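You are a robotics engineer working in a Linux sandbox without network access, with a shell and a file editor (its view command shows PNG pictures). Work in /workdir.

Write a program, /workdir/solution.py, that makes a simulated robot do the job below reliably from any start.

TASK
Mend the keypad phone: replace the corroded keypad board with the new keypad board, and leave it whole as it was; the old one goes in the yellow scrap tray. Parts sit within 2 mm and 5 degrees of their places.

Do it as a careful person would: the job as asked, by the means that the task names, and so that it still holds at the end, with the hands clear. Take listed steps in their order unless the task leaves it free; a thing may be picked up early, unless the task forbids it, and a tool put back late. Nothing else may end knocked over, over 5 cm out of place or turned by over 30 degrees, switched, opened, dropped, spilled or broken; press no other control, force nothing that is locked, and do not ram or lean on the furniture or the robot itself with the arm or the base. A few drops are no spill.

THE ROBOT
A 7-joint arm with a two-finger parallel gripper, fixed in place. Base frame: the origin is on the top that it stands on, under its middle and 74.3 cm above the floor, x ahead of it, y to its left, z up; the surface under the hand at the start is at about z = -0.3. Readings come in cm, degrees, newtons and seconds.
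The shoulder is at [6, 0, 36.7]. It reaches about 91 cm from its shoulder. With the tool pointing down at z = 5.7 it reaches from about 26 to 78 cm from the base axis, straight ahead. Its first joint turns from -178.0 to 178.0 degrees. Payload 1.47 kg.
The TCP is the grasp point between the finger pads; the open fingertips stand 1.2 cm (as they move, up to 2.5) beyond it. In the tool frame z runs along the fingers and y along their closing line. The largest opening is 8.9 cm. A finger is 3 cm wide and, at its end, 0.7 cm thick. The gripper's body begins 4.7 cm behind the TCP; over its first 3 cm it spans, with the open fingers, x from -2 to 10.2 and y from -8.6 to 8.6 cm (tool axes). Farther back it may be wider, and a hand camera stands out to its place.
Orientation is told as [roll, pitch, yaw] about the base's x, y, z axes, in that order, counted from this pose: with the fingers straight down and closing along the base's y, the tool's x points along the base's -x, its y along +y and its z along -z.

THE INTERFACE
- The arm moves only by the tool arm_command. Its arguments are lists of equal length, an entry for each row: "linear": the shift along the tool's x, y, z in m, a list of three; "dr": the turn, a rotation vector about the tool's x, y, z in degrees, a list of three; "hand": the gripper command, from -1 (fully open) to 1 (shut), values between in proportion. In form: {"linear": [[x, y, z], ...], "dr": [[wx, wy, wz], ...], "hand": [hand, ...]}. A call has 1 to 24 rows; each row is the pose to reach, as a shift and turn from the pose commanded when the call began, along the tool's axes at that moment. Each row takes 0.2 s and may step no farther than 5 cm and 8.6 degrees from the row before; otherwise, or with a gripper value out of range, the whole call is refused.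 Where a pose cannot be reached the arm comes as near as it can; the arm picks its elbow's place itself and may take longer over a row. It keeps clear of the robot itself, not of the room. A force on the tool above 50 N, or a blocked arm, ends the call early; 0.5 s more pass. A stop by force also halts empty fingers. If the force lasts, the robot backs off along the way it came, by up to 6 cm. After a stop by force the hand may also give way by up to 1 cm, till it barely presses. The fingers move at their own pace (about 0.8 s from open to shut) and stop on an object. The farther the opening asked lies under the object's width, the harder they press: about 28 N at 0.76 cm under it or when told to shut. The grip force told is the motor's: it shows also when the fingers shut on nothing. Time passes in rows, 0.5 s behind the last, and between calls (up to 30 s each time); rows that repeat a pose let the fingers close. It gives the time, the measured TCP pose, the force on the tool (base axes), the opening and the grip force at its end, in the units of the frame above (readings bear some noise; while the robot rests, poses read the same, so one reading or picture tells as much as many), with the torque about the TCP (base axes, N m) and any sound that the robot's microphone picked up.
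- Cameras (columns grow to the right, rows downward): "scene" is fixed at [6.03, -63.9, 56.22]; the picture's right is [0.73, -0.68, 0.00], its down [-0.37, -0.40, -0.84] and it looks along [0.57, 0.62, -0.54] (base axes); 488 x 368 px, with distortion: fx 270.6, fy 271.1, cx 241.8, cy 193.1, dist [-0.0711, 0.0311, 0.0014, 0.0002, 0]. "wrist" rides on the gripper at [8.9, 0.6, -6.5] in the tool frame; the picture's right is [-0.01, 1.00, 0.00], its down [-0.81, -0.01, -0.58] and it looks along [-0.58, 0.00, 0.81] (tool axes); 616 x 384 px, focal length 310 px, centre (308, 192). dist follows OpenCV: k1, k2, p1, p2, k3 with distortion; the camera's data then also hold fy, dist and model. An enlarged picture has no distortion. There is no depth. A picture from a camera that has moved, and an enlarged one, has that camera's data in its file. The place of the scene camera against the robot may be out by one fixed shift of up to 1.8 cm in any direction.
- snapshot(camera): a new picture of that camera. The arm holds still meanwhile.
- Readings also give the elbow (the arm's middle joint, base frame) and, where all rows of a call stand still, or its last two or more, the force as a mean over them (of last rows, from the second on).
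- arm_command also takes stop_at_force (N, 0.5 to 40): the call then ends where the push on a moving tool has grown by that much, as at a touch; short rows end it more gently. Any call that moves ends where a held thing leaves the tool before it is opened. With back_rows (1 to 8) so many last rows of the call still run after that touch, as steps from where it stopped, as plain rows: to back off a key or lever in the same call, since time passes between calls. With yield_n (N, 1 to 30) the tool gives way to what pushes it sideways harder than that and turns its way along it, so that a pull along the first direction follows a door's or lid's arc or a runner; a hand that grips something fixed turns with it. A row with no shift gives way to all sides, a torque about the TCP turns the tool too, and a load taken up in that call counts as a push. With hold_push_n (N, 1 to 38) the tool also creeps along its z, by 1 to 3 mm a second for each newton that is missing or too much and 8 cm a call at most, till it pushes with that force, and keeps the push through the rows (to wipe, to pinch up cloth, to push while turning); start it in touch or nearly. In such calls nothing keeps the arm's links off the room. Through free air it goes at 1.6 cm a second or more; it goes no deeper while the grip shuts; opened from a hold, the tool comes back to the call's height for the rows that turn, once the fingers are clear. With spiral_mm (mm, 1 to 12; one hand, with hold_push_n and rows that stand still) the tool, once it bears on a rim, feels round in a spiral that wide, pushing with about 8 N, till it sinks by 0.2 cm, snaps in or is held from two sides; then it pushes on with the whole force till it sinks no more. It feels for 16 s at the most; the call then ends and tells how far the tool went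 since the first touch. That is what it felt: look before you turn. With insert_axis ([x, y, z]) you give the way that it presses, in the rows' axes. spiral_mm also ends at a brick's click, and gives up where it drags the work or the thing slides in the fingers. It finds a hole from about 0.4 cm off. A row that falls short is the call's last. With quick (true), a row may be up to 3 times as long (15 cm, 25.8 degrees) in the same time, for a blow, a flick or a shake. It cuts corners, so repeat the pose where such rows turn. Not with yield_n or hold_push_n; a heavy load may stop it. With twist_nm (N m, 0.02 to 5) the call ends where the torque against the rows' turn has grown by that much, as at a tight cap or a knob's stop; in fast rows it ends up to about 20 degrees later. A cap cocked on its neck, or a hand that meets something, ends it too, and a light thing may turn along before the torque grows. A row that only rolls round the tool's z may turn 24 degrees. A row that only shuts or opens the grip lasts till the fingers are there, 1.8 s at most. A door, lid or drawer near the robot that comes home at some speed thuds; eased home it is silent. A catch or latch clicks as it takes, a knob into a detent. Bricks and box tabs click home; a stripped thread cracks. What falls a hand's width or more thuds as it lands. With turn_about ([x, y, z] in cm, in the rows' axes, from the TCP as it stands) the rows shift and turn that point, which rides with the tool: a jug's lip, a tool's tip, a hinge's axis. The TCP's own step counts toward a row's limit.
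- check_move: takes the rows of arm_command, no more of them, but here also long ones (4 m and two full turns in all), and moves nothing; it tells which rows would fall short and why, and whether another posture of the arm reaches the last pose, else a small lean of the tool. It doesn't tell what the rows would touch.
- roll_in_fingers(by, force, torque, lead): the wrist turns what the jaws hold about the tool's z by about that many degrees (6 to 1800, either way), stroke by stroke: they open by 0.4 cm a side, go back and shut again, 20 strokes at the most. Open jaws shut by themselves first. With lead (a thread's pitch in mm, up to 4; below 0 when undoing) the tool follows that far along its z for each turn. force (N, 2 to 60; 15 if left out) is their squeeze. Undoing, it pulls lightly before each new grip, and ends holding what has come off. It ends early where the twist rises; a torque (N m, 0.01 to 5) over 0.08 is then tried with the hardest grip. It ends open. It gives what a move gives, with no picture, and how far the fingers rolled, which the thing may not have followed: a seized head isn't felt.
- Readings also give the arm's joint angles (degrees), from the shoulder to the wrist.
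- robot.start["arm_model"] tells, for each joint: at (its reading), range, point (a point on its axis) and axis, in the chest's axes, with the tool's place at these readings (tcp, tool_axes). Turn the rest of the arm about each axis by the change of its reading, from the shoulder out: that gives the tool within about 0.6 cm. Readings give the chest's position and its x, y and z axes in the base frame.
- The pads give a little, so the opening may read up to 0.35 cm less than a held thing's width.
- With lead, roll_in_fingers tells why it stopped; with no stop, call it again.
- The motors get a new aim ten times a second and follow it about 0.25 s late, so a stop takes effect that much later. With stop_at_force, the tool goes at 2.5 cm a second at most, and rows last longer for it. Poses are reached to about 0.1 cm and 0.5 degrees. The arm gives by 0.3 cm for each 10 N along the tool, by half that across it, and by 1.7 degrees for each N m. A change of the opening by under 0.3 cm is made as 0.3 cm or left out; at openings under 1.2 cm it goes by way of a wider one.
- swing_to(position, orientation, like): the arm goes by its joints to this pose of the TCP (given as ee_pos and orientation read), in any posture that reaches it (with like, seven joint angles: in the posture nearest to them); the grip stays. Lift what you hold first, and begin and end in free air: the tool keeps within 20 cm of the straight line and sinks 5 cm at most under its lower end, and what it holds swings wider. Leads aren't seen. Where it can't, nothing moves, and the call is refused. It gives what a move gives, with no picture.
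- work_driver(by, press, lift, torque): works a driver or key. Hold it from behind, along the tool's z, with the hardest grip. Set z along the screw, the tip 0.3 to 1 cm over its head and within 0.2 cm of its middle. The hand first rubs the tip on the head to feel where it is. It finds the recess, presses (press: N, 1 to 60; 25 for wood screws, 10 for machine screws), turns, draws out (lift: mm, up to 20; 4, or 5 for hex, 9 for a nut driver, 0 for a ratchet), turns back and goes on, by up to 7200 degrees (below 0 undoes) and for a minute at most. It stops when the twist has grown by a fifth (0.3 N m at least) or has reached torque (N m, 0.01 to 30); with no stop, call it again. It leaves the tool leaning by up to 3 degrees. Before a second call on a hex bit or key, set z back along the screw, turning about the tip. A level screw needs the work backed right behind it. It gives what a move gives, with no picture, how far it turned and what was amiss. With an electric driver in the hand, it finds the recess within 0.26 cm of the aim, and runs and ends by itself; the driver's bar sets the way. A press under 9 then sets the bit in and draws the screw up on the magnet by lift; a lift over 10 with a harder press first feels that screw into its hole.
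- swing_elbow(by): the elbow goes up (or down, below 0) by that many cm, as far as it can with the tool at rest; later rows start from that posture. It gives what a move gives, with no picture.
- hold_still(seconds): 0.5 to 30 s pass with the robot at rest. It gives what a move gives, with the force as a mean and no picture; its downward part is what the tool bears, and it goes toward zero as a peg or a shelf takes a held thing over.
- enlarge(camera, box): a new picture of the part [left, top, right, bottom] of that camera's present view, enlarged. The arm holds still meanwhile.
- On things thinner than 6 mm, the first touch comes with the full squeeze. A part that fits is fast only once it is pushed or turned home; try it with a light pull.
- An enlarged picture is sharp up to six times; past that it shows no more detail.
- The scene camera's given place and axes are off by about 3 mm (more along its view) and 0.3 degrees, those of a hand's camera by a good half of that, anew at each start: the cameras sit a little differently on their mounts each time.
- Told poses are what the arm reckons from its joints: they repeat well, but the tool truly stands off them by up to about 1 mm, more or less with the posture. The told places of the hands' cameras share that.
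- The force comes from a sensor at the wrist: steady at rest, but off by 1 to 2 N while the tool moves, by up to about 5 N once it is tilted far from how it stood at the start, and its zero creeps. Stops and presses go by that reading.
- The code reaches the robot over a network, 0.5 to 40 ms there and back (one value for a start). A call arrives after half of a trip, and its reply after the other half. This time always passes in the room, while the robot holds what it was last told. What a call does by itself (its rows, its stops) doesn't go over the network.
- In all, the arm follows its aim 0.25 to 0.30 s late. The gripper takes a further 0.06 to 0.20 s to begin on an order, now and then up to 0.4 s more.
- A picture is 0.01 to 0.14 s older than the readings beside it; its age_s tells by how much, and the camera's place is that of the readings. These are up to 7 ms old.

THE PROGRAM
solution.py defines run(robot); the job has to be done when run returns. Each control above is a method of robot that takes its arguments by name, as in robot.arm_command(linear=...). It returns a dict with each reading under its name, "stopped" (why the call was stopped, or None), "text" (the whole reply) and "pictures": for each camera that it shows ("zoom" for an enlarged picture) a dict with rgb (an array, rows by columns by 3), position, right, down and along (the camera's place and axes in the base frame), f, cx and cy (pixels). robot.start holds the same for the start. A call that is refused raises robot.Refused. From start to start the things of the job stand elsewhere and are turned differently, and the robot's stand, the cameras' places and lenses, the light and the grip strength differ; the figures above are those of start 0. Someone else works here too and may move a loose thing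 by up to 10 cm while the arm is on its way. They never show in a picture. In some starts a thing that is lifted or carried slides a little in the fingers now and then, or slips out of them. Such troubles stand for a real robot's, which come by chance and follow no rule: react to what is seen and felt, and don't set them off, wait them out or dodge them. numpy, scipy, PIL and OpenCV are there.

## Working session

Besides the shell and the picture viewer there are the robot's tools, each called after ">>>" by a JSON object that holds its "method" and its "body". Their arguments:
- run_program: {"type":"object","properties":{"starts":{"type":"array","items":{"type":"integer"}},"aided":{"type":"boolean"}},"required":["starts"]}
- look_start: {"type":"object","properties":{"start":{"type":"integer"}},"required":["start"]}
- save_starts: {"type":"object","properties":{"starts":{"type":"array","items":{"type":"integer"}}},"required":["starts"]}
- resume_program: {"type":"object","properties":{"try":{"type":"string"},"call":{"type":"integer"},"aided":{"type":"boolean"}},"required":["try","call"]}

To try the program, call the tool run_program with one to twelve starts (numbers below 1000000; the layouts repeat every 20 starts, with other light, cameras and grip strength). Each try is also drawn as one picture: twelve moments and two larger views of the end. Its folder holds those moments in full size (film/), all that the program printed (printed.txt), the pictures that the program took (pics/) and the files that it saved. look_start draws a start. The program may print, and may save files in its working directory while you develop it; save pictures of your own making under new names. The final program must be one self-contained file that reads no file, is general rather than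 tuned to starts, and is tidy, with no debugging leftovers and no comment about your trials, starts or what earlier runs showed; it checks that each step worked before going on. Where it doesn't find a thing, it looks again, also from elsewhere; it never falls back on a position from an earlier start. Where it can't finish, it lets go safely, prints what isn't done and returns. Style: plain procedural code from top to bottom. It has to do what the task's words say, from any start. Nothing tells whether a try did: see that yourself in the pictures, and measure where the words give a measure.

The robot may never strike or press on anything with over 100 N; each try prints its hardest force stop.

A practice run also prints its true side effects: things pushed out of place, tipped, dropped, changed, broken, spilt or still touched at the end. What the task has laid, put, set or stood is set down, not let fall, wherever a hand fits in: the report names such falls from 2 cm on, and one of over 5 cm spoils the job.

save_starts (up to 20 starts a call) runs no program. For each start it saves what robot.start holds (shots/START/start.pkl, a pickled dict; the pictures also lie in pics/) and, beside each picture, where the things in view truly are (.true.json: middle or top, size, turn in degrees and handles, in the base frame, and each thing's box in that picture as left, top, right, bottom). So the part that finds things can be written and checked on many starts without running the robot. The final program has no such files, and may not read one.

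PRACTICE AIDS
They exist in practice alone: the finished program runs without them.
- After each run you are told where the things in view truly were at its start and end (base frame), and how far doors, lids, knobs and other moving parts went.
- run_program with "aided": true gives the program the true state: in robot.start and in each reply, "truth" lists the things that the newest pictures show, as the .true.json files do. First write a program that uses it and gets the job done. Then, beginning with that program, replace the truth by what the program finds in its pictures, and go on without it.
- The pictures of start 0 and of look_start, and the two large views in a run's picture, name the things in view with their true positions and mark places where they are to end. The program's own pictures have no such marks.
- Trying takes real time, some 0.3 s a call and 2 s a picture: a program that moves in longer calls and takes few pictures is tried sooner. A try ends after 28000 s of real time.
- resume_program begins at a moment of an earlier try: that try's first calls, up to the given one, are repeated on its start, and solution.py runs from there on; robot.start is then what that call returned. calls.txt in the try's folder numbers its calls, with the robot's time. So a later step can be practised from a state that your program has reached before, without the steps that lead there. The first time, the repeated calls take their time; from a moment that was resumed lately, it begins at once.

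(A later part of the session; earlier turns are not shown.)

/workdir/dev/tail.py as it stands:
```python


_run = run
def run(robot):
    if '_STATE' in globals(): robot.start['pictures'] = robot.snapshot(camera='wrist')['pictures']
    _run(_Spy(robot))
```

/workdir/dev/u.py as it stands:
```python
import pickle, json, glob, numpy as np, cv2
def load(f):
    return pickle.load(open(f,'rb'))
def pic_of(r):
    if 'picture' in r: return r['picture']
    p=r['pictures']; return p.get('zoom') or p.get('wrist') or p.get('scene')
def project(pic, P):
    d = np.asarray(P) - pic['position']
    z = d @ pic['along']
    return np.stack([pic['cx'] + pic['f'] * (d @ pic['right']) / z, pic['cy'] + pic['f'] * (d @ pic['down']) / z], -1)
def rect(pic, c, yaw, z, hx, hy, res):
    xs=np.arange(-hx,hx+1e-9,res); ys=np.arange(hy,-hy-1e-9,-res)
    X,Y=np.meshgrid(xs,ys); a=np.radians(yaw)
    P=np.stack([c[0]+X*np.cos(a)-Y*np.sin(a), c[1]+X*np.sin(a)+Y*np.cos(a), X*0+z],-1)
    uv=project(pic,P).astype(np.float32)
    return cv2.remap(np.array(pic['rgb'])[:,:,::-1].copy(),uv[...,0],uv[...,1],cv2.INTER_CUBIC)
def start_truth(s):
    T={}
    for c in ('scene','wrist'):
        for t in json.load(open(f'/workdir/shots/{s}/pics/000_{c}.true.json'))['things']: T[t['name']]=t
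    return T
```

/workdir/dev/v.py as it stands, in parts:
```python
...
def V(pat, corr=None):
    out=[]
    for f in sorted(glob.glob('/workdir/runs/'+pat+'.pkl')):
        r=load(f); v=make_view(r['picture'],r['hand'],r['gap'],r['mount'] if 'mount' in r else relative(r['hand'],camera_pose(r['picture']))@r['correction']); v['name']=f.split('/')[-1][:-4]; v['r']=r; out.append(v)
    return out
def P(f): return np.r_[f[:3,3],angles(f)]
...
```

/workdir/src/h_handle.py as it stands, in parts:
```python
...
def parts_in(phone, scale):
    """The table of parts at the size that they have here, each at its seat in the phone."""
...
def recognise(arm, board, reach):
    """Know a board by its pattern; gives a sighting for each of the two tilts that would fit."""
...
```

```bash
cd /workdir; cat src/h_* 
```

```text
# ---------------------------------------------------------------- looking at parts

def parts_in(phone, scale):
    """The table of parts at the size that they have here, each at its seat in the phone."""
    parts = {}
    for name, part in PARTS.items():
        seat = phone @ pose(part["seat"][0] * scale, 0, part["seat"][1] * scale)
        faces = [dict(model=scaled(model, scale), size=np.multiply(size, scale), upright=not index)
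                 for index, (model, size) in enumerate(part["faces"])]
        parts[name] = dict(part, name=name, seat=seat, at=seat, doubtful=[], faces=faces,
                           **faces[0])
    parts["dome sheet"]["perch"] = parts["display"]["seat"] @ pose(0.7, 0, 0.35 * scale)
    parts["earpiece"]["perch"] = parts["display"]["seat"] @ pose(yaw=-90)
    return parts


def apart(part, frame, other):
    """How far the corners of a part lie apart at two poses, sideways and in height."""
    change = corners(relative(frame, other), part["size"]) - corners(pose(), part["size"])
    return np.hypot(change[:, 0], change[:, 1]).max(), np.abs(change[:, 2]).max()


def sighting(part, frame, score):
    """A copy of a part at a pose where it seems to lie.

    A plain face counts for less than the upright one, and an empty seat looks too much like it.
    """
    if not part["upright"]:
        score *= 0.85 * (np.hypot(*(frame - part["seat"])[:2, 3]) > 0.3)
    return dict(part, at=frame, score=score)


def best_first(sightings):
    return sorted(sightings, key=lambda seen: -seen["score"])


def measure(views, part, guess, reach, bows=(0,), others=()):
    """A part's pose near a guess, and its score. What the views cannot tell is kept as guessed."""
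    cell = 0.03 if part["size"][0] < 6 else 0.05
    matches = [(*fit(views, model, frame, PARALLEL if views[1:] else IN_PLANE), model)
               for model in (bowed(part["model"], bow) for bow in bows)
               for _, frame in search(views[-1], model, guess, reach, 8, cell, 3)]
    matches.sort(key=lambda match: -match[1])
    plain, plain_score, model = matches[0]
    starts = [(model, frame) for frame, _, model in matches[:3]] + [(model, at) for at in others]
    free, free_score = max((fit(views, *start, FREE) for start in starts), key=lambda got: got[1])
    log('  measure', part['name'], len(views), P(relative(guess, plain))[:4], round(plain_score, 2), 'free', P(relative(guess, free)), round(free_score, 2), 'bow', round((model - part['model']).max(), 2)) #D
    differs = max(apart(part, plain, free)) > 0.1 or tilt(relative(plain, free)) > 4.5
    if differs and free_score > plain_score + (0.06 if part["size"][0] > 2 else 0.12):
        return free, free_score
    return plain, plain_score


def inspect(arm, part):
    """Look closely, from three places, at where a part is thought to lie; gives a sighting."""
    tag(part['name'].split()[-1] + '_insp') #D
    guess = part["at"]
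    over = level(guess, max(guess[2, 3] + 5.5, arm["phone"][2, 3] + CRUISE)) @ facing(guess)
    inward = -np.sign(relative(arm["phone"], over)[1, 3] + 3)
    aside = pose(*(5 * inward * arm["phone"][:3, 1])) @ over
    views = []
    for hand in (over, aside, over @ pose(x=4 if part["size"][0] > 2 else 6)):
        travel(arm, hand)
        if arm["gap"] < part["size"][1] - 0.2:
            set_gap(arm, part["size"][1] + 1)
        views.append(look(arm, corners(guess, part["size"], 0.8)))
    faces = [dict(part, portrait=views[0], **face) for face in part["faces"]]
    found = [sighting(face, *measure(views, face, level(guess), 0.8, others=[guess]))
             for face in faces]
    return found[0] if found[0]["score"] > part["seen"] + 0.12 else best_first(found)[0]


def glance(arm, part, guess):
    """A part's pose and score near a guess, as seen from where the hand is."""
    return measure([look(arm, corners(guess, part["size"], 0.8))], part, guess, 0.5)


def in_hand(arm, part, held):
    """How a part sits between the jaws, given how it should; None if it is not seen there."""
    places = (hand_pose(arm["reading"]) @ held, part["at"])
    view = look(arm, np.vstack([corners(place, part["size"], 0.6) for place in places]))
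    bows = np.arange(0, 0.43, 0.06) if part["soft"] else (0,)
    frame, score = measure([view], part, view["hand"] @ held, 0.5, bows)
    left_below = fit([view], part["model"], part["at"], IN_PLANE)[1] if part["soft"] else 0
    log('   below', round(left_below, 2)) #D
    if score < max(0.36, 1.25 * left_below) or not jaws_fit(arm, part):
        return None
    seen = relative(view["hand"], frame)
    turn = pose(yaw=90 * round(angles(seen)[0] / 90))
    return pose(seen[0, 3], 0, seen[2, 3], 0, angles(seen @ turn.T)[1]) @ turn


def features(rgb, valid):
    """The pixels of a picture's distinctive spots, and their descriptors."""
    finder = cv2.SIFT_create(contrastThreshold=0.02)
    spots, marks = finder.detectAndCompute(rgb.mean(2).astype(np.uint8), valid.astype(np.uint8))
    return np.reshape([spot.pt for spot in spots], (-1, 2)), marks


def pattern_of(board):
    """The distinctive spots on a board that has just been inspected, in its own frame."""
    image, valid = plan_view(board["portrait"], board["at"] @ pose(z=SHEET, roll=180), 6, 0.03)
    pixels, marks = features(image, valid)
    points = (pixels - len(image) // 2) * [0.03, -0.03]
    inside = np.all(np.abs(points) < board["size"][:2] / 2 - 0.1, 1)
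    return points[inside], marks[inside]


def others_at_rest(arm, part):
    return [other for name, other in arm["parts"].items()
            if name != part["name"] and "rest" in other and lies_at(other, "rest")]


def recognise(arm, board, reach):
    """Know a board by its pattern; gives a sighting for each of the two tilts that would fit."""
    view = look(arm, corners(level(board["at"]), board["size"], reach))
    for other in others_at_rest(arm, board):
        outer = project(view, corners(other["at"], other["size"])).astype(np.int32)
        cv2.fillConvexPoly(view["free"], cv2.convexHull(outer), 0.0)
    points, known = board["pattern"]
    pixels, marks = features(view["rgb"], view["free"])
    twins = cv2.BFMatcher().knnMatch(known, marks, 2) if min(len(points), len(pixels)) > 1 else []
    pairs = np.array([(points[first.queryIdx], pixels[first.trainIdx] - view["centre"])
                      for first, second in twins if first.distance < 0.8 * second.distance])
    if len(pairs) >= 10:
        pairs = pairs[cv2.findHomography(pairs[:, 1], pairs[:, 0], cv2.RANSAC, 0.1)[1][:, 0] > 0]
    log('  recognise', len(points), len(pairs)) #D
    if len(pairs) < 10:
        return []
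    _, turns, shifts, _ = cv2.solvePnPGeneric(
        np.c_[pairs[:, 0], np.zeros(len(pairs))], pairs[:, 1] / view["f"], np.eye(3), None,
        flags=cv2.SOLVEPNP_IPPE)
    return [sighting(board, view["camera"] @ nudge(np.r_[shift, turn][:, 0]) @ pose(z=-SHEET), 1.0)
            for shift, turn in zip(shifts, turns) if np.isfinite(shift + turn).all()]


def along_sight(view, frame, z):
    """A pose shifted to another height along a view's line of sight."""
    ray = (view["camera"] - frame)[:3, 3]
    return pose(*(ray * (z - frame[2, 3]) / ray[2])) @ frame


def candidates(arm, part, reach, slopes):
    """The likeliest sightings of a part within a reach of its last place, from high above.

    Parts that look alike from either end are taken to have turned by less than a right angle.
    """
    length = part["size"].max()
    tiles = int(np.ceil(reach / (3 + length)))
    ticks = (2 * np.arange(tiles) + 1) * reach / tiles - reach
    slopes = slopes if length > 2 else [0]
    leans = [pose(yaw=way) @ pose(pitch=slope) @ pose(yaw=-way)
             for slope in slopes for way in range(0, 360, 45 if slope else 360)]
    heights = np.linspace(0.2, 2.5, int(2 + length / 4)) if slopes == [0] else (0.6, 2.0)
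    turn = 90 if part["soft"] or length < 2 else 180
    found = []
    for x, y in itertools.product(ticks, ticks):
        tile = level(part["at"], table_top(arm)[2, 3]) @ pose(x, y)
        view = look(arm, corners(tile, (length, length, 2), reach / tiles))
        planes = [raised(tile, height) @ lean for height in heights for lean in leans]
        for face in part["faces"]:
            matches = best_matches(view, [face["model"]], planes, reach / tiles + 0.3, turn,
                                   0.025 + 0.012 * length, 2)
            found += [sighting(dict(part, **face), frame, score) for score, frame, _ in matches]
    kept = []
    for seen in best_first(found):
        seen["at"] = along_sight(view, seen["at"], tile[2, 3] + 1.5)
        taken = [within(other["at"], other["size"], [seen["at"][:3, 3]])
                 for other in others_at_rest(arm, part)]
        taken += [distance(seen["at"], other["at"]) < 0.8 for other in kept]
        if len(kept) < 5 and not any(taken):
            log('  candidate', seen['upright'], seen['size'][2].round(1), round(seen['score'], 2), P(seen['at'])) #D
            kept.append(seen)
    return kept


def triangulate(arm, sightings):
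    """Refine what has been sighted from here by a second look from aside."""
    looks = []
    for hand in (arm["aim"], pose(*(-7 * arm["phone"][:3, 1])) @ arm["aim"]):
        travel(arm, hand)
        looks.append([look(arm, corners(seen["at"], seen["size"], 1.2)) for seen in sightings])
    found = []
    for seen, *views in zip(sightings, *looks):
        fits = []
        for face, height in itertools.product(seen["faces"], np.linspace(0, 3.5, 8)):
            start = along_sight(views[0], seen["at"], table_top(arm)[2, 3] + height)
            start = fit(views, face["model"], start, FREE, 0.35)[0]
            fits.append(sighting(dict(seen, **face), *fit(views, face["model"], start, FREE)))
        found.append(best_first(fits)[0])
        log('  triangulated', found[-1]['upright'], found[-1]['size'][2].round(1), P(found[-1]['at']), round(found[-1]['score'], 2)) #D
    return best_first(seen for seen in found if seen["score"] > 0.7 * seen["seen"]
                      and -0.8 < (seen["at"] - table_top(arm))[2, 3] < 4.5)


def seek(arm, part):
    """Look round, from several places, for a part that has been moved or has fallen."""
    midway = pose(*(part["seat"] + part.get("rest", part["at"]))[:3, 3] / 2, angles(part["at"])[0])
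    found = [sighting(part, part["at"], 0.0)]
    for index, (place, vantage, reach, slopes) in enumerate(SEARCHES):
        tag(part['name'].split()[-1] + '_seek') #D
        lost = dict(part, at=midway) if place == "midway" else part
        x, y = relative(arm["phone"], lost["at"])[:2, 3]
        travel(arm, camera_outward(arm["phone"] @ pose(x, min(y, 2), 20)) @ pose(*vantage))
        set_gap(arm, FULL_GAP)
        known = "pattern" in part and recognise(arm, lost, reach)
        sure = part["seen"] + (0 if known else 0.2 - 0.02 * index)
        for seen in triangulate(arm, known or candidates(arm, lost, reach, slopes)):
            if index > 2 or all(distance(seen["at"], place) > 0.5 for place in part["doubtful"]):
                found = best_first(found + [inspect(arm, seen)])
                if found[0]["score"] > sure:
                    break
        if found[0]["score"] > sure:
            return found[0]
    raise RuntimeError(f"the {part['name']} was not found")


def locate(arm, part):
    """Bring a part's pose up to date."""
    seen, least = inspect(arm, part), part["seen"]
    log('LOCATE', part['name'], P(relative(part['at'], seen['at'])), round(seen['score'], 2), seen['upright'], seen['size'][2].round(1)); show_truth(part['name'].split()[-1]) #D
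    if seen["score"] > 0.6 * least and apart(part, seen["at"], part["at"])[0] > 0.5:
        seen, least = inspect(arm, seen), least + 0.1
    if seen["score"] < least:
        seen = seek(arm, part)
        log('SOUGHT', part['name'], P(seen['at']), round(seen['score'], 2), seen['upright'], seen['size'][2].round(1)); show_truth(part['name'].split()[-1]) #D
    rise = (seen["at"] - part["at"])[2, 3]
    part.update(seen)
    if tilt(part["at"]) < 1 and abs(rise) < 0.15:
        part["at"] = raised(part["at"], -rise / 2)
    if part["name"].endswith("board"):
        part["pattern"] = pattern_of(part)


# ---------------------------------------------------------------- moving parts

def jaws_fit(arm, part):
    """Whether the opening and the grip force are those of a hold on this part."""
    spare = arm["reading"]["finger_gap"] - part["width"]
    if part["soft"]:
        return -0.2 < spare < 0.08 and arm["reading"]["grasp_force"] < 8
    return abs(spare) < 0.1


def behind_corner(gap, pitch):
    """The hand's pose at this pitch, from the lower corners of the fingertips."""
    return pose(pitch=pitch) @ pose(-FINGER_WIDTH / 2 * np.sign(pitch), 0, tip_length(gap))


def place_of(part):
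    """The name of the place that a part lies near, or None if it lies astray."""
    return next((place for place in ("seat", "rest", "perch")
                 if place in part and distance(part["at"], part[place]) < 1.2), None)


def lies_at(part, place):
    sideways, height = apart(part, part[place], part["at"])
    if place == "seat":
        turn = np.degrees(np.linalg.norm(offset(part["seat"], part["at"])[3:]))
        return part["upright"] and sideways < 0.15 and height < part["proud"] and turn < 4
    return part["upright"] and sideways < part["slack"] and height < 0.5


def within(frame, size, points):
    return np.all(np.abs(apply(np.linalg.inv(frame), points)[:, :2]) < np.divide(size[:2], 2), 1)


def ground(arm, part, points):
    """The height, under some points, of what is known to stand on the table beside a part."""
    table, scale = table_top(arm), arm["scale"]
    blocks = [(table, np.multiply(size, scale)) for size in HOLDER_BLOCKS]
    blocks += [(level(arm["mat"], table[2, 3]), MAT_SIZE)]
    blocks += [(other["at"], other["size"]) for other in others_at_rest(arm, part)]
    tops = [within(frame, size, points) * (frame[2, 3] - table[2, 3] + size[2])
            for frame, size in blocks]
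    tray, size = arm["parts"]["old board"]["rest"], np.multiply(TRAY_SIZE, scale)
    rim = within(tray, size, points) & ~within(tray, size - 1.2, points)
    return table[2, 3] + np.max(tops + [rim * size[2]], 0)


def crowding(arm, part, frame, margin):
    """How much stands in the way within a margin round a part, were it to lie at this pose."""
    ticks = np.linspace(-1, 1, 25)
    grid = np.array([(x, y, 0) for x in ticks for y in ticks])
    points = apply(level(frame), grid * (part["size"] / 2 + margin))
    return np.mean(ground(arm, part, points) > frame[2, 3] + 0.25)


def clearance(arm, part, grip):
    """How far the fingers, opened for a grip, stay above what is under them."""
    half, tip = (grip["width"] + part["room"]) / 2, tip_length(grip["width"])
    points = apply(grip["hand"], [(x, side * (half + y), z - tip) for side in (-1, 1)
                                  for x in np.linspace(-1.5, 1.5, 7)
                                  for y, z in ((0, 0), (0.35, 0), (0.7, 0), (1.2, 1.4))])
    return (points[:, 2] - ground(arm, part, points)).min()


def plan_grip(arm, part, frame, way, goal):
    """A way to hold a part at a pose, with the hand's pose and the place where it then goes.

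    A part that is held unfit for its goal goes to its perch or its rest, to be gripped anew.
    """
    if "perch" in part and goal != "on edge" and (way["bite"] or not part["upright"]):
        goal = "perch"
    elif way["turn"]:
        goal = "rest"
    across = 0 if way["turn"] % 180 else 1
    width = way["width"] * arm["scale"] if way["width"] else part["size"][across]
    spot = frame @ pose(yaw=way["turn"]) @ pose(way["x"], 0, way["height"])
    move = part[goal] @ np.linalg.inv(part["at"])
    if way["bite"]:
        hand = camera_outward(spot) @ behind_corner(width, way["pitch"])
    else:
        hand = spot @ behind_corner(width, way["pitch"]) @ facing(spot, move @ spot)
        hand = hand @ pose(yaw=180 * (angles(hand)[1] < -22))
    return dict(way, hand=hand, width=width, goal=goal)


def grips_to_try(arm, part, goal):
    """The grips that may suit a part as it lies, the likeliest first."""
    in_seat, on_rest, *others = part["holds"]
    place, frame = place_of(part), part["at"]
    usual = []
    if place and part["upright"]:
        way = in_seat if place == "seat" else on_rest
        usual = [plan_grip(arm, part, level(frame, part["seat"][2, 3]) if way["bite"] else frame,
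                           way, goal)]
        if part["soft"] or lies_at(part, place):
            return usual * TRIES
    if len(part["faces"]) > 1:
        frame = level(frame @ pose(z=part["size"][2] - 0.2)) @ pose(z=-0.15)
    grips = [plan_grip(arm, part, frame, way, goal) for way in others]
    log('   clearances', [round(clearance(arm, part, grip), 2) for grip in grips]) #D
    grips = [grip for grip in grips if clearance(arm, part, grip) > -0.3 and tilt(frame) < 40]
    return usual + sorted(grips, key=lambda grip: -min(-0.05, clearance(arm, part, grip)))


def steepest_bite(arm, part, grip, afresh):
    """Lean half way over a part, and from there find the steepest pose that is in reach.

    The pads are rounded at their ends: the more they lean, the sharper are their lower corners.
    """
    width, pitch = grip["width"], grip["pitch"]
    move = part[grip["goal"]] @ np.linalg.inv(part["at"])
    spot = grip["hand"] @ np.linalg.inv(behind_corner(width, pitch))
    hands = [spot @ behind_corner(width, share * pitch) for share in (1, 0.85, 0.7, 0.5)]
    if afresh:
        glide(arm, level(arm["aim"], LOOKOUT_Z))
    travel(arm, raised(hands[-1], 2))
    for hand in hands:
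        if in_reach(arm, [raised(end, rise) for end in (hand, move @ hand) for rise in (2, 0)]):
            break
    log('   lean', angles(hand)[1].round(), arm['reading']['joint angles']) #D
    return hand


def aim_bite(arm, part, hand, height):
    """Centre a bite by another look with the hand leaning, and set its depth by a touch."""
    seen, score = glance(arm, part, part["at"])
    if score > part["seen"] and distance(seen, part["at"]) < 0.3:
        shift = pose(*(seen - part["at"])[:2, 3])
        hand, part["at"] = shift @ hand, shift @ part["at"]
    set_gap(arm, 1.0)
    glide(arm, raised(hand, 1.0), 0.4)
    touch(arm, 1.5)
    rest(arm)
    longer = (tip_length(1.0) - tip_length(part["width"])) * hand[2, 2]
    error = arm["reading"]["ee_pos"][2] - longer - hand[2, 3] - (SHEET - height)
    log('   top', round(error, 3)) #D
    glide(arm, raised(hand, 1.5), 0.4)
    return raised(hand, np.clip(error, -0.2, 0.2))


def rehearse_grip(arm, wide, narrow):
    """The jaws stop in steps that shift at each full opening: find steps that suit a soft part."""
    for attempt in range(30):
        set_gap(arm, wide)
        set_gap(arm, narrow)
        if abs(arm["reading"]["finger_gap"] - narrow) < 0.018 + 0.002 * attempt:
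            break
        set_gap(arm, FULL_GAP - 0.13 * (attempt % 15))
    log('  rehearsed', attempt, round(narrow, 3), arm["reading"]["finger_gap"]) #D


def let_go(arm, depth=0.0):
    """Lower what is held by up to this depth until it lands, open the jaws and rise."""
    if depth > 0:
        touch(arm, depth, 1.5)
    set_gap(arm, arm["load"]["width"] + 0.45)
    arm["load"] = None
    glide(arm, raised(arm["aim"], 1.5), 0.4)


def lift_off_pins(arm):
    """Raise a gripped part a little; tells whether the board and its display stayed down."""
    display = arm["parts"]["display"]
    before, first_score = glance(arm, display, display["at"])
    for _ in range(2):
        glide(arm, raised(arm["aim"], 0.33), 0.1)
        if first_score > 0.6:
            after, score = glance(arm, display, before)
            if score < 0.7 * first_score or apart(display, before, after)[1] > 0.15:
                log('  BOARD CAME UP'); show_truth('keypad board') #D
                return False
    return True


def pick(arm, part, grip, misses=0):
    """Grip a part and lift it clear; gives its pose in the hand, or None if that failed."""
    tag(part['name'].split()[-1] + '_pick') #D
    hand, bite, part["width"] = grip["hand"], grip["bite"], grip["width"]
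    wide, narrow = part["width"] + part["room"], part["width"] - part["squeeze"]
    if bite:
        hand = steepest_bite(arm, part, grip, misses % 2)
    if not travel(arm, raised(hand, 1.5)):
        return None
    if bite:
        hand = aim_bite(arm, part, hand, grip["height"])
    hand = raised(hand, (0, -0.02, 0.02)[misses % 3])
    if part["soft"]:
        rehearse_grip(arm, wide, narrow)
    set_gap(arm, wide + 0.03 * abs(angles(hand)[2]))
    settle(arm, raised(hand, 1.0), 0.05, 0.1)
    if touch(arm, 0.9, 4.0):
        brief(arm, 'BLOCKED') #D
        glide(arm, raised(hand, 1.5), 0.4)
        return None
    settle(arm, hand, 0.025, 0.02, 0.25)
    log('   miss', P(relative(hand, hand_pose(arm['reading']))), arm['reading']['joint angles']) #D
    set_gap(arm, narrow)
    arm["load"] = part
    brief(arm, f"grip {part['width'] - arm['reading']['finger_gap']:.3f} {arm['reading']['ee_pos'][2] - hand[2, 3]:.3f}") #D
    held = relative(hand_pose(arm["reading"]), part["at"])
    on_pins = part["soft"] and distance(part["seat"], part["at"]) < 1
    binds = on_pins and bite and arm["reading"]["grasp_force"] > 0.75 + 0.2 * misses
    if jaws_fit(arm, part) and not binds and (not on_pins or lift_off_pins(arm)):
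        glide(arm, raised(hand, 1.1), 0.2)
        held = in_hand(arm, part, held)
        brief(arm, 'up'); show_truth(part['name'].split()[-1]) #D
        if held is not None and not (on_pins and tilt(hand @ held) > 8.5):
            return held
    log('  PICK FAILED', part['name'], 'bite' * bool(bite), 'binds' * bool(binds)) #D
    let_go(arm, arm["aim"][2, 3] - hand[2, 3])
    return None


def put(arm, part, held, goal):
    """Set a held part down and let it go. In its seat, feel about until it goes all the way."""
    tag(part['name'].split()[-1] + '_put') #D
    target, hover = part[goal], part["depth"] + 0.15
    cruise = part["cruise"] if place_of(part) else CRUISE
    for shift in FEELS:
        if not travel(arm, raised(target @ np.linalg.inv(held), hover + 0.4), 1.5, cruise):
            log('  CARRY STOPPED'); show_truth(part['name'].split()[-1]) #D
            slipped = "left the tool" in arm["reading"]["text"]
            carried = hand_pose(arm["reading"]) @ held
            part["at"] = level(carried, table_top(arm)[2, 3] + 0.4)
            if not slipped or in_hand(arm, part, held) is None:
                return let_go(arm, 0 if slipped else carried[2, 3] - table_top(arm)[2, 3])
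            continue
        part["at"] = target
        seen = in_hand(arm, part, held)
        held = held if seen is None else seen
        if seen is None: log('  UNSEEN'); show_truth(part['name'].split()[-1]) #D
        above = raised(target @ pose(*shift) @ np.linalg.inv(held), hover)
        settle(arm, above, 0.02 if goal == "seat" or part["soft"] and goal == "perch" else 0.1)
        log('   hover', P(relative(target, hand_pose(arm['reading']) @ held)), arm['reading']['joint angles']) #D
        touch(arm, hover + part["sink"], 1.5)
        brief(arm, 'down') #D
        rest(arm)
        height = relative(target, hand_pose(arm["reading"]) @ held)[2, 3]
        log('   at', P(relative(target, hand_pose(arm["reading"]) @ held))) #D
        if seen is None or goal != "seat" or height < part["depth"] / 2 or not jaws_fit(arm, part):
            break
    return let_go(arm)


def drag(arm, part):
    """Draw a part a little way downhill or into the open, under the shut fingertips' corners."""
    frame = part["at"]
    ways = [pose(yaw=yaw)[:3, 0] for yaw in range(0, 360, 15)]
    if tilt(frame) > 4:
        way = max(ways, key=lambda way: way @ frame[:3, 2])
    else:
        way = min(ways, key=lambda way: sum(crowding(arm, part, pose(*(2.4 * way)) @ frame, margin)
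                                            for margin in (0, 0.5, 1, 2)))
    ahead = pose(*apply(frame, [0, 0, part["size"][2]]), np.degrees(np.arctan2(way[1], way[0])))
    log('DRAG', part['name'], P(ahead)) #D
    part["doubtful"].append(frame)
    set_gap(arm, 0.0)
    travel(arm, raised(ahead @ behind_corner(0.0, -11) @ facing(ahead), 1.0))
    for _ in range(4):
        if touch(arm, 1.6):
            pressed = raised(arm["aim"], -0.15)
            follow(arm, [pose(*(length * way)) @ pressed for length in (0, 0, 0.2, 0.4, 0.6)],
                   stop_at_force=12)
            brief(arm, 'dragged') #D
            part["at"] = pose(*(0.55 * way)) @ part["at"]
        glide(arm, raised(arm["aim"], 0.6), 0.4)


def roll_over(arm, part):
    """Tip a part that has tumbled onto its next face, by taking it leaning and straightening up."""
    length, _, height = part["size"]
    middle = (length * np.sin(np.radians(ROLL)) + height * np.cos(np.radians(ROLL))) / 2
    part["on edge"] = part["perch"] @ pose(z=middle, pitch=-ROLL) @ pose(z=-height / 2)
    part["at"] = level(part["at"], part["perch"][2, 3])
    log('ROLL') #D
    grip = plan_grip(arm, part, part["at"], hold(0.11, pitch=ROLL - 12), "on edge")
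    held = pick(arm, part, dict(grip, bite=False))
    if held is not None:
        put(arm, part, held, "on edge")
        part["at"] = part["perch"]


def transfer(arm, part, goal):
    """Move a part to its seat or its rest, trying again until it is seen to lie there."""
    checkpoint(arm, part['name'] + '_' + goal) #D
    misses = 0
    for attempt in range(TRIES):
        if part["soft"] and attempt % 4 == 3:
            check_board(arm)
        if (part["name"], goal) == ("old board", "rest"):
            part["rest"] = find_tray(arm)
        locate(arm, part)
        log('TRANSFER', part['name'], goal, attempt, P(relative(part[goal], part["at"])), lies_at(part, goal)) #D
        if lies_at(part, goal):
            return
        grips = grips_to_try(arm, part, goal)
        if not part["upright"] and apart(part, part["perch"], part["at"])[0] < 0.4:
            roll_over(arm, part)
        elif misses >= len(grips):
            drag(arm, part)
            misses = 0
        else:
            held = pick(arm, part, grips[misses], misses)
            if held is not None:
                put(arm, part, held, grips[misses]["goal"])
            misses = misses + 1 if held is None else 0
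    raise RuntimeError(f"the {part['name']} could not be put in its place")


def seat_board(arm):
    """See to it that the board lies in its seat, and take the seats on it from how it lies."""
    board = arm["board"]
    transfer(arm, board, "seat")
    for name in ON_BOARD:
        x, z = np.subtract(PARTS[name]["seat"], BOARD["seat"]) * arm["scale"]
        arm["parts"][name]["seat"] = level(board["at"]) @ pose(x, 0, z)


def check_board(arm):
    """Once the board is covered, the display on it tells whether it has left its seat."""
    display = inspect(arm, arm["parts"]["display"])
    log('CHECK', P(relative(display['seat'], display['at'])), round(display['score'], 2)) #D
    if display["score"] > display["seen"] and not lies_at(display, "seat"):
        arm["board"]["faces"] = arm["parts"]["old board"]["faces"]
        seat_board(arm)
```

```bash
cd /workdir; cat src/i_*; cat dev/v.py; cat dev/build.py; cat dev/S; cat dev/L; cat dev/wrap.py; ls runs | tail -30
```

```text
# ---------------------------------------------------------------- the job

def survey(arm):
    """Find the phone, the spare mat, the scrap tray and the new board."""
    find_phone(arm)
    parts = arm["parts"] = parts_in(arm["phone"], arm["scale"])
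    arm["mat"], arm["stretch"] = find_mat(arm)
    parts["old board"]["rest"] = find_tray(arm)
    parts["new board"]["at"] = find_new_board(arm)
    locate(arm, parts["new board"])
    parts["new board"]["rest"] = parts["new board"]["at"]


def rest_for(arm, part):
    """A part's own rest on the spare mat, or else the nearest clear spot in front of the phone."""
    if "spare" in part:
        return arm["mat"] @ pose(*(part["spare"] * arm["stretch"]))
    nearest = -7.5 if part["name"] == "earpiece" else -12.5
    spots = [table_top(arm) @ pose(x, nearest - y) for y in (0, 3, 6) for x in (-5, -6.5, -2, 1, 4)]
    return min(spots, key=lambda spot: crowding(arm, part, spot, 2.2))


def take_apart(arm):
    """Lay aside the front shell and all that sits on the old board."""
    parts = arm["parts"]
    arm["board"] = parts["old board"]
    for name in ["front shell"] + ON_BOARD[::-1]:
        if name in arm.get('skip', ()): continue #D
        parts[name]["rest"] = rest_for(arm, parts[name])
        transfer(arm, parts[name], "rest")
        arm["mat"] = level(arm["mat"], parts["front shell"]["at"][2, 3])


def scrap_board(arm):
    """Lay the old board in the scrap tray."""
    transfer(arm, arm["parts"]["old board"], "rest")


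def rebuild(arm):
    """Seat the new board and the parts on it, then check those that still show once more."""
    arm["board"] = arm["parts"]["new board"]
    for name in ON_BOARD:
        if name != "keymat":
            seat_board(arm)
        transfer(arm, arm["parts"][name], "seat")
    check_board(arm)
    for name in ("earpiece", "display", "keymat"):
        transfer(arm, arm["parts"][name], "seat")


def close_shell(arm):
    """Put the shell on and press it, harder each time, until it stands as low as at the start."""
    shell = arm["parts"]["front shell"]
    transfer(arm, shell, "seat")
    checkpoint(arm, 'press') #D
    for force in (12, 20, 28, 35, 40, 40):
        over_shell(arm)
        touch(arm, 2.2, 2.0)
        touch(arm, 2.2, force)
        brief(arm, 'press') #D
        glide(arm, raised(arm["aim"], 2.5), 0.4)
        proud = feel_shell(arm) - arm["phone"][2, 3]
        locate(arm, shell)
        log('SHELL', force, proud, P(relative(shell['seat'], shell['at']))) #D
        if proud < 0.06 and max(apart(shell, shell["seat"], shell["at"])) < 0.15:
            return
    raise RuntimeError("the front shell did not snap shut")


def run(robot):
    steps = [("find the things", survey), ("take the phone apart", take_apart),
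             ("scrap the old board", scrap_board), ("rebuild it on the new board", rebuild),
             ("close the shell", close_shell)]
    arm = connect(robot)
    if '_STATE' in globals(): arm, steps = restore(robot), steps[_STATE['_step']:] #D
    try:
        while steps:
            _N['step'] = 5 - len(steps) #D
            steps[0][1](arm)
            steps.pop(0)
        print("The phone is mended and the corroded board is in the scrap tray.")
    except (RuntimeError, robot.Refused) as problem:
        print(f"Stopped: {problem}. Not done: {', '.join(name for name, _ in steps)}.")
        if arm["load"]:
            let_go(arm, arm["aim"][2, 3] - tip_length(arm["gap"]) - table_top(arm)[2, 3])
    glide(arm, raised(arm["aim"], min(15, LOOKOUT_Z - arm["aim"][2, 3])))
import sys; sys.path.insert(0,'/workdir/dev')
from u import load, pic_of, glob
for f in sorted(glob.glob('/workdir/src/*.py')): exec(compile(open(f).read(),f,'exec'))
np.set_printoptions(precision=3,suppress=True,linewidth=150)
def V(pat, corr=None):
    out=[]
    for f in sorted(glob.glob('/workdir/runs/'+pat+'.pkl')):
        r=load(f); v=make_view(r['picture'],r['hand'],r['gap'],r['mount'] if 'mount' in r else relative(r['hand'],camera_pose(r['picture']))@r['correction']); v['name']=f.split('/')[-1][:-4]; v['r']=r; out.append(v)
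    return out
def P(f): return np.r_[f[:3,3],angles(f)]
def draw(view, items, k=2):
    im=cv2.resize((view['rgb']*(0.6+0.4*view['free'][...,None])+40*(1-view['free'][...,None])).astype(np.uint8)[:,:,::-1],None,fx=k,fy=k,interpolation=cv2.INTER_CUBIC)
    for model,frame in items:
        pts,err,sl,cl=edge_errors(view,model,frame,TIGHT)
        for p,e,c in zip(project(view,apply(frame,pts)),err,cl):
            cv2.circle(im,tuple(np.round((p+.5)*k-.5).astype(int)),1 if k<2 else 2,(255,120,0) if abs(e)<.02 and c>.3 else (255,0,255),-1)
    cv2.putText(im,view.get('name',''),(3,14),0,.5,(255,0,255),1)
    return im
def grid(view, frame, hx, hy, cell, s=1):
    im,_=plan_view(view,frame,max(hx,hy)*s,cell*s); n=len(im)//2; im=im.astype(np.uint8)[:,:,::-1].copy(); o=im.copy()
    for t in np.arange(-20,20,.5):
        k=int(round(n+t/cell)); col=(255,255,0) if t%1==0 else (255,0,255)
        cv2.line(o,(k,0),(k,2*n),col,1); cv2.line(o,(0,k),(2*n,k),col,1)
    im=cv2.addWeighted(im,.7,o,.3,0); a,b=int(hx/cell),int(hy/cell)
    return im[n-b:n+b,n-a:n+a]
def mont(ims,cols,f='/workdir/pics/m.png'):
    h=max(i.shape[0] for i in ims); w=max(i.shape[1] for i in ims); M=np.zeros(((len(ims)+cols-1)//cols*h,cols*w,3),np.uint8)
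    for k,i in enumerate(ims): M[k//cols*h:k//cols*h+i.shape[0],k%cols*w:k%cols*w+i.shape[1]]=i
    cv2.imwrite(f,M)
def refine(groups, fn, par, fixed=(), iters=10, w0=.12, spread=(1,1,1,.2,.2,10)):
    """groups: list of [views, frame, scale]; fn(**par)->model"""
    names=[k for k in par if k not in fixed]; par=dict(par); p0=dict(par); n=len(names)
    st=[g[1] for g in groups]
    for w in np.r_[np.geomspace(w0,TIGHT,iters),TIGHT,TIGHT]:
        M=fn(**par); dM=[fn(**{**par,k:par[k]+1e-7}) for k in names]; rows=[]
        for gi,(vs,f,s) in enumerate(groups):
            for v in vs:
                pts,err,sl,cl=edge_errors(v,scaled(M,s),f,w)
                allp,sh=seen_edges(scaled(M,s),f,v); sh&=sample(v['free'],project(v,apply(f,allp))[None])[0]>.99
                J=np.zeros((len(err),n+6*len(groups)))
                for j,m in enumerate(dM):
                    if m.shape!=M.shape: continue
                    d=(seen_edges(scaled(m,s),f,v)[0]-allp)[sh]/1e-7
                    J[:,j]=((d@f[:3,:3].T)*sl).sum(1)
                J[:,n+6*gi:n+6*gi+6]=pose_slopes(pts,sl,f); rows.append((J,err,cl))
        sp=np.r_[np.full(n,.3),np.tile(np.r_[spread[:3],np.radians(spread[3:])],len(groups))]
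        dr=np.r_[[par[k]-p0[k] for k in names],np.concatenate([offset(a,g[1]) for a,g in zip(st,groups)])]
        step=robust_step(*map(np.concatenate,zip(*rows)),w,dr,sp)
        for j,k in enumerate(names): par[k]+=step[j]
        for gi,g in enumerate(groups): g[1]=g[1]@nudge(step[n+6*gi:n+6*gi+6])
    print(', '.join(f'{k}={v:.3f}' for k,v in par.items()))
    for vs,f,s in groups:
        print(' pose',P(f))
        for v in vs:
            f2,q=fit([v],scaled(fn(**par),s),f,[1,1,.001,.01,.01,10],.06); print('   ',v['name'],P(relative(f,f2))[[0,1,3]],round(q,2))
    return par
log=lambda *a:None
tag=log
"""build.py final | dev | exp [state.pkl]   (exp appends dev/m.py; state is embedded as _STATE)"""
import sys,glob,re,base64
mode=sys.argv[1]
src=''.join(open(f).read() for f in sorted(glob.glob('/workdir/src/*.py')))
if mode=='final':
    src=''.join(l for l in src.splitlines(True) if not l.rstrip().endswith('#D'))
else:
    src+=open('/workdir/dev/wrap.py').read()
    if len(sys.argv)>2: src+=f"\nimport base64\n_STATE=_pickle.loads(base64.b64decode({base64.b64encode(open(sys.argv[2],'rb').read())!r}))\n"
    if mode=='exp': src+=open('/workdir/dev/m.py').read()
    src+=open('/workdir/dev/tail.py').read()
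compile(src,'solution.py','exec')
open('/workdir/solution.py','w').write(src)
#!/usr/bin/env python
"""S RUNPREFIX : one line per run"""
import sys,glob,re,collections
for d in sorted(glob.glob(f'/workdir/runs/{sys.argv[1]}*'),key=lambda d:(d.split('_')[0],int(d.split('start')[-1]))):
    L=open(d+'/log.txt').read().split('\n'); seq=[]
    for l in L:
        m=re.search(r'TRANSFER (\w+) ?\w* (seat|rest) (\d+) .*(True|False)',l)
        if m and m[4]=='True' and m[3]!='0': seq.append(f'{m[1][:4]}{">" if m[2]=="rest" else "<"}{m[3]}')
        for k,s in (('CARRY STOPPED','SLIP'),('SOUGHT','SOUGHT'),('CAME UP','UP'),('BLOCKED','BLK'),('UNSEEN','UNSEEN'),('REACH','REACH'),('binds','b'),('HARNESS','DROP'),('DRAG','DRAG'),('ROLL','ROLL')):
            if k in l: seq.append(s)
        if 'SHELL' in l: seq.append('P'+l.split()[2]+':%.2f'%float(l.split()[3]))
    print(d.split('/')[-1],' '.join(seq),'|',open(d+'/printed.txt').read().strip().split('\n')[-1][:44])
#!/bin/bash
# L RUN [grep pattern]
sed 's/stopped in row.*asked.*/STOP/; s/  */ /g; s/\[ /[/g; s/ \]/]/g; s/\([ \[-]\)0\./\1./g' /workdir/runs/$1/log.txt | cut -c1-170 | grep -E "${2:-.}"


# ================================================================ development wrapper
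import pickle as _pickle
np.set_printoptions(precision=3, suppress=True, linewidth=170)
_N = {'n': 0, 'tag': 'x', 'calls': 0, 'truth': {}}
def P(f): return np.r_[f[:3, 3], angles(f)]
def tag(t): _N['tag'] = t
def log(*a):
    with open('log.txt', 'a') as f: print(f"[{_N['calls']}|{_N['n']}]", *a, file=f)
def brief(arm, t=''):
    r = arm['reading']
    extra = [l[:50] for l in r['text'].split('\n') if l.split(':')[0] not in ('t','ee_pos','orientation','ft_force','torque','finger_gap','grasp_force','joint angles','elbow','chest position','chest axes',"joints allow a turn about the tool's z of", 'mean force', 'stops so far')]
    log(t, r['ee_pos'], r['orientation'], 'F', r['ft_force'], 'gap', r['finger_gap'], 'grip', r['grasp_force'], extra)
_make_view = make_view
def make_view(picture, hand, gap, mount):
    _N['n'] += 1
    _pickle.dump(dict(picture=picture, hand=hand, gap=gap, mount=mount, truth=dict(_N['truth']), call=_N['calls']), open(f"{_N['n']:03d}_{_N['tag']}.pkl", 'wb'))
    return _make_view(picture, hand, gap, mount)
class _Spy:
    def __init__(self, robot):
        self._r = robot; self._note(robot.start)
    def _note(self, r):
        if isinstance(r, dict) and r.get('truth'):
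            t = r['truth']; t = t.get('things', t) if isinstance(t, dict) else t
            _N['truth'].update({x['name']: x for x in t})
    def __getattr__(self, k):
        v = getattr(self._r, k)
        if k in ('start', 'Refused'): return v
        def call(**kw):
            r = v(**kw); _N['calls'] += 1; self._note(r); return r
        return call
def true_pose(name):
    t = _N['truth'][name]; return t
def show_truth(*words):
    for k, t in _N['truth'].items():
        if any(w in k for w in words) and 'mat' not in k.split() and 'speaker' not in k: log('   TRUE', *t.values())
def checkpoint(arm, name):
    st = {k: v for k, v in arm.items() if k not in ('robot', 'lens', 'reading', 'parts', 'board', 'load')}
    st.update(_poses={k: {q: p[q] for q in ('at', 'seat', 'rest', 'pattern') if q in p} for k, p in arm['parts'].items()}, _calls=_N['calls'], _step=_N['step'], _board=arm['board']['name'], _name=name)
    _pickle.dump(st, open(f"state_{name.replace(' ','_')}_{_N['calls']}.st", 'wb'))
def restore(robot):
    _N['calls'] = _STATE['_calls']
    arm = connect(robot); arm.update(_STATE); arm['parts'] = parts_in(arm['phone'], arm['scale'])
    for k, f in _STATE['_poses'].items(): arm['parts'][k].update(f)
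    arm['board'] = arm['parts'][_STATE['_board']]
    arm['skip'] = [k for k, p in arm['parts'].items() if 'rest' in p and not _STATE['_name'].startswith(k)]
    return arm
048_start2
048_start4
049_start0
049_start12
049_start16
049_start2
049_start4
049_start6
049_start8
049_start9
050_start200
050_start201
050_start202
050_start203
050_start204
050_start205
050_start206
050_start207
050_start208
050_start209
050_start210
050_start211
051_start212
051_start213
051_start214
051_start215
051_start216
051_start217
051_start218
051_start220
```

```bash
cd /workdir/dev; cat > t26.py <<'E'
import v
from v import *
import pickle
v.log=lambda *a: print(*a)
st=pickle.load(open(glob.glob('/workdir/runs/051_start218/state_new_board_seat*')[0],'rb'))
arm=dict(st); arm['parts']=parts_in(arm['phone'],arm['scale'])
for k,f in st['_poses'].items(): arm['parts'][k].update(f)
print(P(arm['parts']['old board']['at']))
for n in (153,159,165,171,192):
    w=V(f'051_start218/{n}_*')[0]
    v.look=lambda a,p: w
    print(w['name'],[P(s['at']) for s in recognise(arm,arm['parts']['old board'],4)])
    print(w['name'],[P(s['at']) for s in recognise(arm,arm['parts']['new board'],4)])
E
python t26.py; cd ..; diff -r dev/src_v3 src
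```

```text
[  36.87    16.489    0.165 -124.038   -0.       0.   ]
  recognise 722 50
153_board_seek [array([  44.597,   13.976,    0.529, -134.109,   -1.389,   18.193]), array([  44.814,   14.334,    1.203, -137.679,  -48.109,  -10.028])]
  recognise 641 13
153_board_seek [array([  44.563,   13.895,    0.331, -133.982,   -3.053,   17.935]), array([  44.37 ,   13.6  ,   -1.223, -135.76 ,  -33.321,  -11.473])]
  recognise 722 90
159_board_seek [array([  44.608,   13.957,    0.515, -134.074,   -1.549,   18.623]), array([  44.979,   14.501,    1.52 , -141.718,  -54.091,   -3.416])]
  recognise 641 16
159_board_seek [array([  44.668,   14.036,    0.757, -133.965,   -1.409,   20.289]), array([  45.018,   14.808,    2.929, -139.42 ,  -40.722,   -5.233])]
  recognise 722 22
165_board_seek [array([  44.54 ,   13.832,    0.17 , -134.65 ,   -3.215,   15.463]), array([  44.724,   14.122,    0.792, -137.691,  -46.805,   -8.051])]
  recognise 641 6
165_board_seek []
  recognise 722 22
171_board_seek [array([  44.582,   13.966,    0.525, -133.638,   -2.689,   19.026]), array([  43.711,   13.102,   -1.68 , -134.45 ,  -52.942,  -17.334])]
  recognise 641 4
171_board_seek []
  recognise 722 24
192_board_seek [array([  44.501,   13.891,    0.332, -134.441,   -1.811,   18.272]), array([  43.391,   12.903,   -1.801, -131.948,  -65.341,  -22.216])]
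  recognise 641 4
192_board_seek []
diff -r dev/src_v3/g_find.py src/g_find.py
70,73c70,74
<         for end in (arm["aim"], target):
<             leg = raised(end, max(0, phone[2, 3] + cruise - end[2, 3]))
<             if np.abs(leg - arm["aim"]).max() > 0.01 and not glide(arm, leg, step):
<                 return False
---
>         here, there = (raised(end, max(0, phone[2, 3] + cruise - end[2, 3]))
>                        for end in (arm["aim"], target))
>         risen = distance(here, arm["aim"]) < 0.01 or glide(arm, here, step)
>         if (arm["load"] and not risen) or not glide(arm, there, step):
>             return False
diff -r dev/src_v3/h_handle.py src/h_handle.py
117c117
<     """Know a board by its pattern, however it is tilted; gives a list of one sighting or none."""
---
>     """Know a board by its pattern; gives a sighting for each of the two tilts that would fit."""
132,135c132,136
<     solved, turn, shift = cv2.solvePnP(np.c_[pairs[:, 0], np.zeros(len(pairs))],
<                                        pairs[:, 1] / view["f"], np.eye(3), None)
<     frame = view["camera"] @ nudge(np.r_[shift[:, 0], turn[:, 0]]) @ pose(z=-SHEET)
<     return [sighting(board, frame, 1.0)] if solved else []
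---
>     _, turns, shifts, _ = cv2.solvePnPGeneric(
>         np.c_[pairs[:, 0], np.zeros(len(pairs))], pairs[:, 1] / view["f"], np.eye(3), None,
>         flags=cv2.SOLVEPNP_IPPE)
>     return [sighting(board, view["camera"] @ nudge(np.r_[shift, turn][:, 0]) @ pose(z=-SHEET), 1.0)
>             for shift, turn in zip(shifts, turns) if np.isfinite(shift + turn).all()]
302,304c303
<     A part that is held unfit for its goal goes to its perch, to be gripped anew. The pads are
<     rounded at their ends, and the more they lean, the sharper are their lower corners: so a bite
<     leans as steeply as the arm's reach allows.
---
>     A part that is held unfit for its goal goes to its perch or its rest, to be gripped anew.
314,320c313,317
<     hand = spot @ behind_corner(width, way["pitch"]) @ facing(spot, move @ spot)
<     hand = hand @ pose(yaw=180 * (angles(hand)[1] < -22))
<     for share in (1, 0.85, 0.7, 0.5) if way["bite"] else ():
<         hand = camera_outward(spot) @ behind_corner(width, share * way["pitch"])
<         if in_reach(arm, [raised(end, rise) for end in (hand, move @ hand) for rise in (2, 0)]):
<             log('   lean', share) #D
<             break
---
>     if way["bite"]:
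>         hand = camera_outward(spot) @ behind_corner(width, way["pitch"])
>     else:
>         hand = spot @ behind_corner(width, way["pitch"]) @ facing(spot, move @ spot)
>         hand = hand @ pose(yaw=180 * (angles(hand)[1] < -22))
342a340,358
> def steepest_bite(arm, part, grip, afresh):
>     """Lean half way over a part, and from there find the steepest pose that is in reach.
> 
>     The pads are rounded at their ends: the more they lean, the sharper are their lower corners.
>     """
>     width, pitch = grip["width"], grip["pitch"]
>     move = part[grip["goal"]] @ np.linalg.inv(part["at"])
>     spot = grip["hand"] @ np.linalg.inv(behind_corner(width, pitch))
>     hands = [spot @ behind_corner(width, share * pitch) for share in (1, 0.85, 0.7, 0.5)]
>     if afresh:
>         glide(arm, level(arm["aim"], LOOKOUT_Z))
>     travel(arm, raised(hands[-1], 2))
>     for hand in hands:
>         if in_reach(arm, [raised(end, rise) for end in (hand, move @ hand) for rise in (2, 0)]):
>             break
>     log('   lean', angles(hand)[1].round(), arm['reading']['joint angles']) #D
>     return hand
> 
> 
398a415,416
>     if bite:
>         hand = steepest_bite(arm, part, grip, misses % 2)
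506a525,526
>         if (part["name"], goal) == ("old board", "rest"):
>             part["rest"] = find_tray(arm)
diff -r dev/src_v3/i_run.py src/i_run.py
37,44c37,38
<     """Lay the old board in the tray, and again if the tray has been moved meanwhile."""
<     board = arm["parts"]["old board"]
<     for _ in range(5):
<         board["rest"] = find_tray(arm)
<         if lies_at(board, "rest"):
<             return
<         transfer(arm, board, "rest")
<     raise RuntimeError("the old board is not in the scrap tray")
---
>     """Lay the old board in the scrap tray."""
>     transfer(arm, arm["parts"]["old board"], "rest")
```

```bash
cd /workdir; for d in runs/050* runs/051*; do echo $d $(grep -m1 'CAL' $d/log.txt | sed 's/[][]/ /g' | awk '{print $6}') $(grep 'hunt scrap' $d/log.txt | sed 's/[][]/ /g' | awk '{print $10}'); done; python dev/build.py dev
```

```text
runs/050_start200 -5.64 15.074 15.074 15.074
runs/050_start201 -127.996 -150.603 -151.317 -151.317
runs/050_start202 -138.547 -140.916 -139.262 -116.517 -140.69 -140.916 -144.713 -138.547 -139.262 -116.517 -116.517
runs/050_start203 -128.784 -117.362 -129.078 -117.362 -130.745 -130.304 -117.215
runs/050_start204 -1.064 10.358 10.358 10.358
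runs/050_start205 -134.138 -161.183 -161.41 -161.183
runs/050_start206 -139.649 -151.904 -137.002 -139.649 -137.002 -137.002
runs/050_start207 -131.699 179.653 179.653 179.653
runs/050_start208 2.567 18.282 18.282 18.282
runs/050_start209 -136.558 134.157 -47.272 -155.843 -156.558 -136.558 -156.558
runs/050_start210 -129.701 -128.641 -128.868 -129.701 -129.929 -130.156 -143.11 -162.429 -128.641 -129.701 -129.474 -129.929 -129.929 -129.701 -162.429 -128.641 -129.701 -129.095 -129.474 -129.929 -162.429
runs/050_start211 -134.216 -135.644 -133.501 -135.644 -135.644
runs/051_start212 -135.595 -139.61 -137.262 -139.156 -139.383
runs/051_start213 -131.184 -131.184 -130.47 -131.184 -131.184
runs/051_start214 -129.879 -134.879 -130.236 -134.879 -134.879
runs/051_start215 -6.668 -27.239 -27.239 -27.239
runs/051_start216 -43.53 -43.677 -45.197 -90.344 -43.53 -87.844 -43.53 -133.53 46.47 -41.864 -42.697 -42.844 -40.197 -42.844 -44.364 -43.53 -43.53 -43.825 -44.364 -43.677 -43.677 -41.864 -43.53 -43.677 -44.217 -45.197 -43.53 -43.383 -42.697 -43.53 -44.364 -46.177 -41.864
runs/051_start217 -136.213 -117.07 -136.213 -132.499 -117.499 -117.07
runs/051_start218 -139.142 -125.262 -125.262 -125.262
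runs/051_start220 -5.224 16.061 16.061 16.061
```

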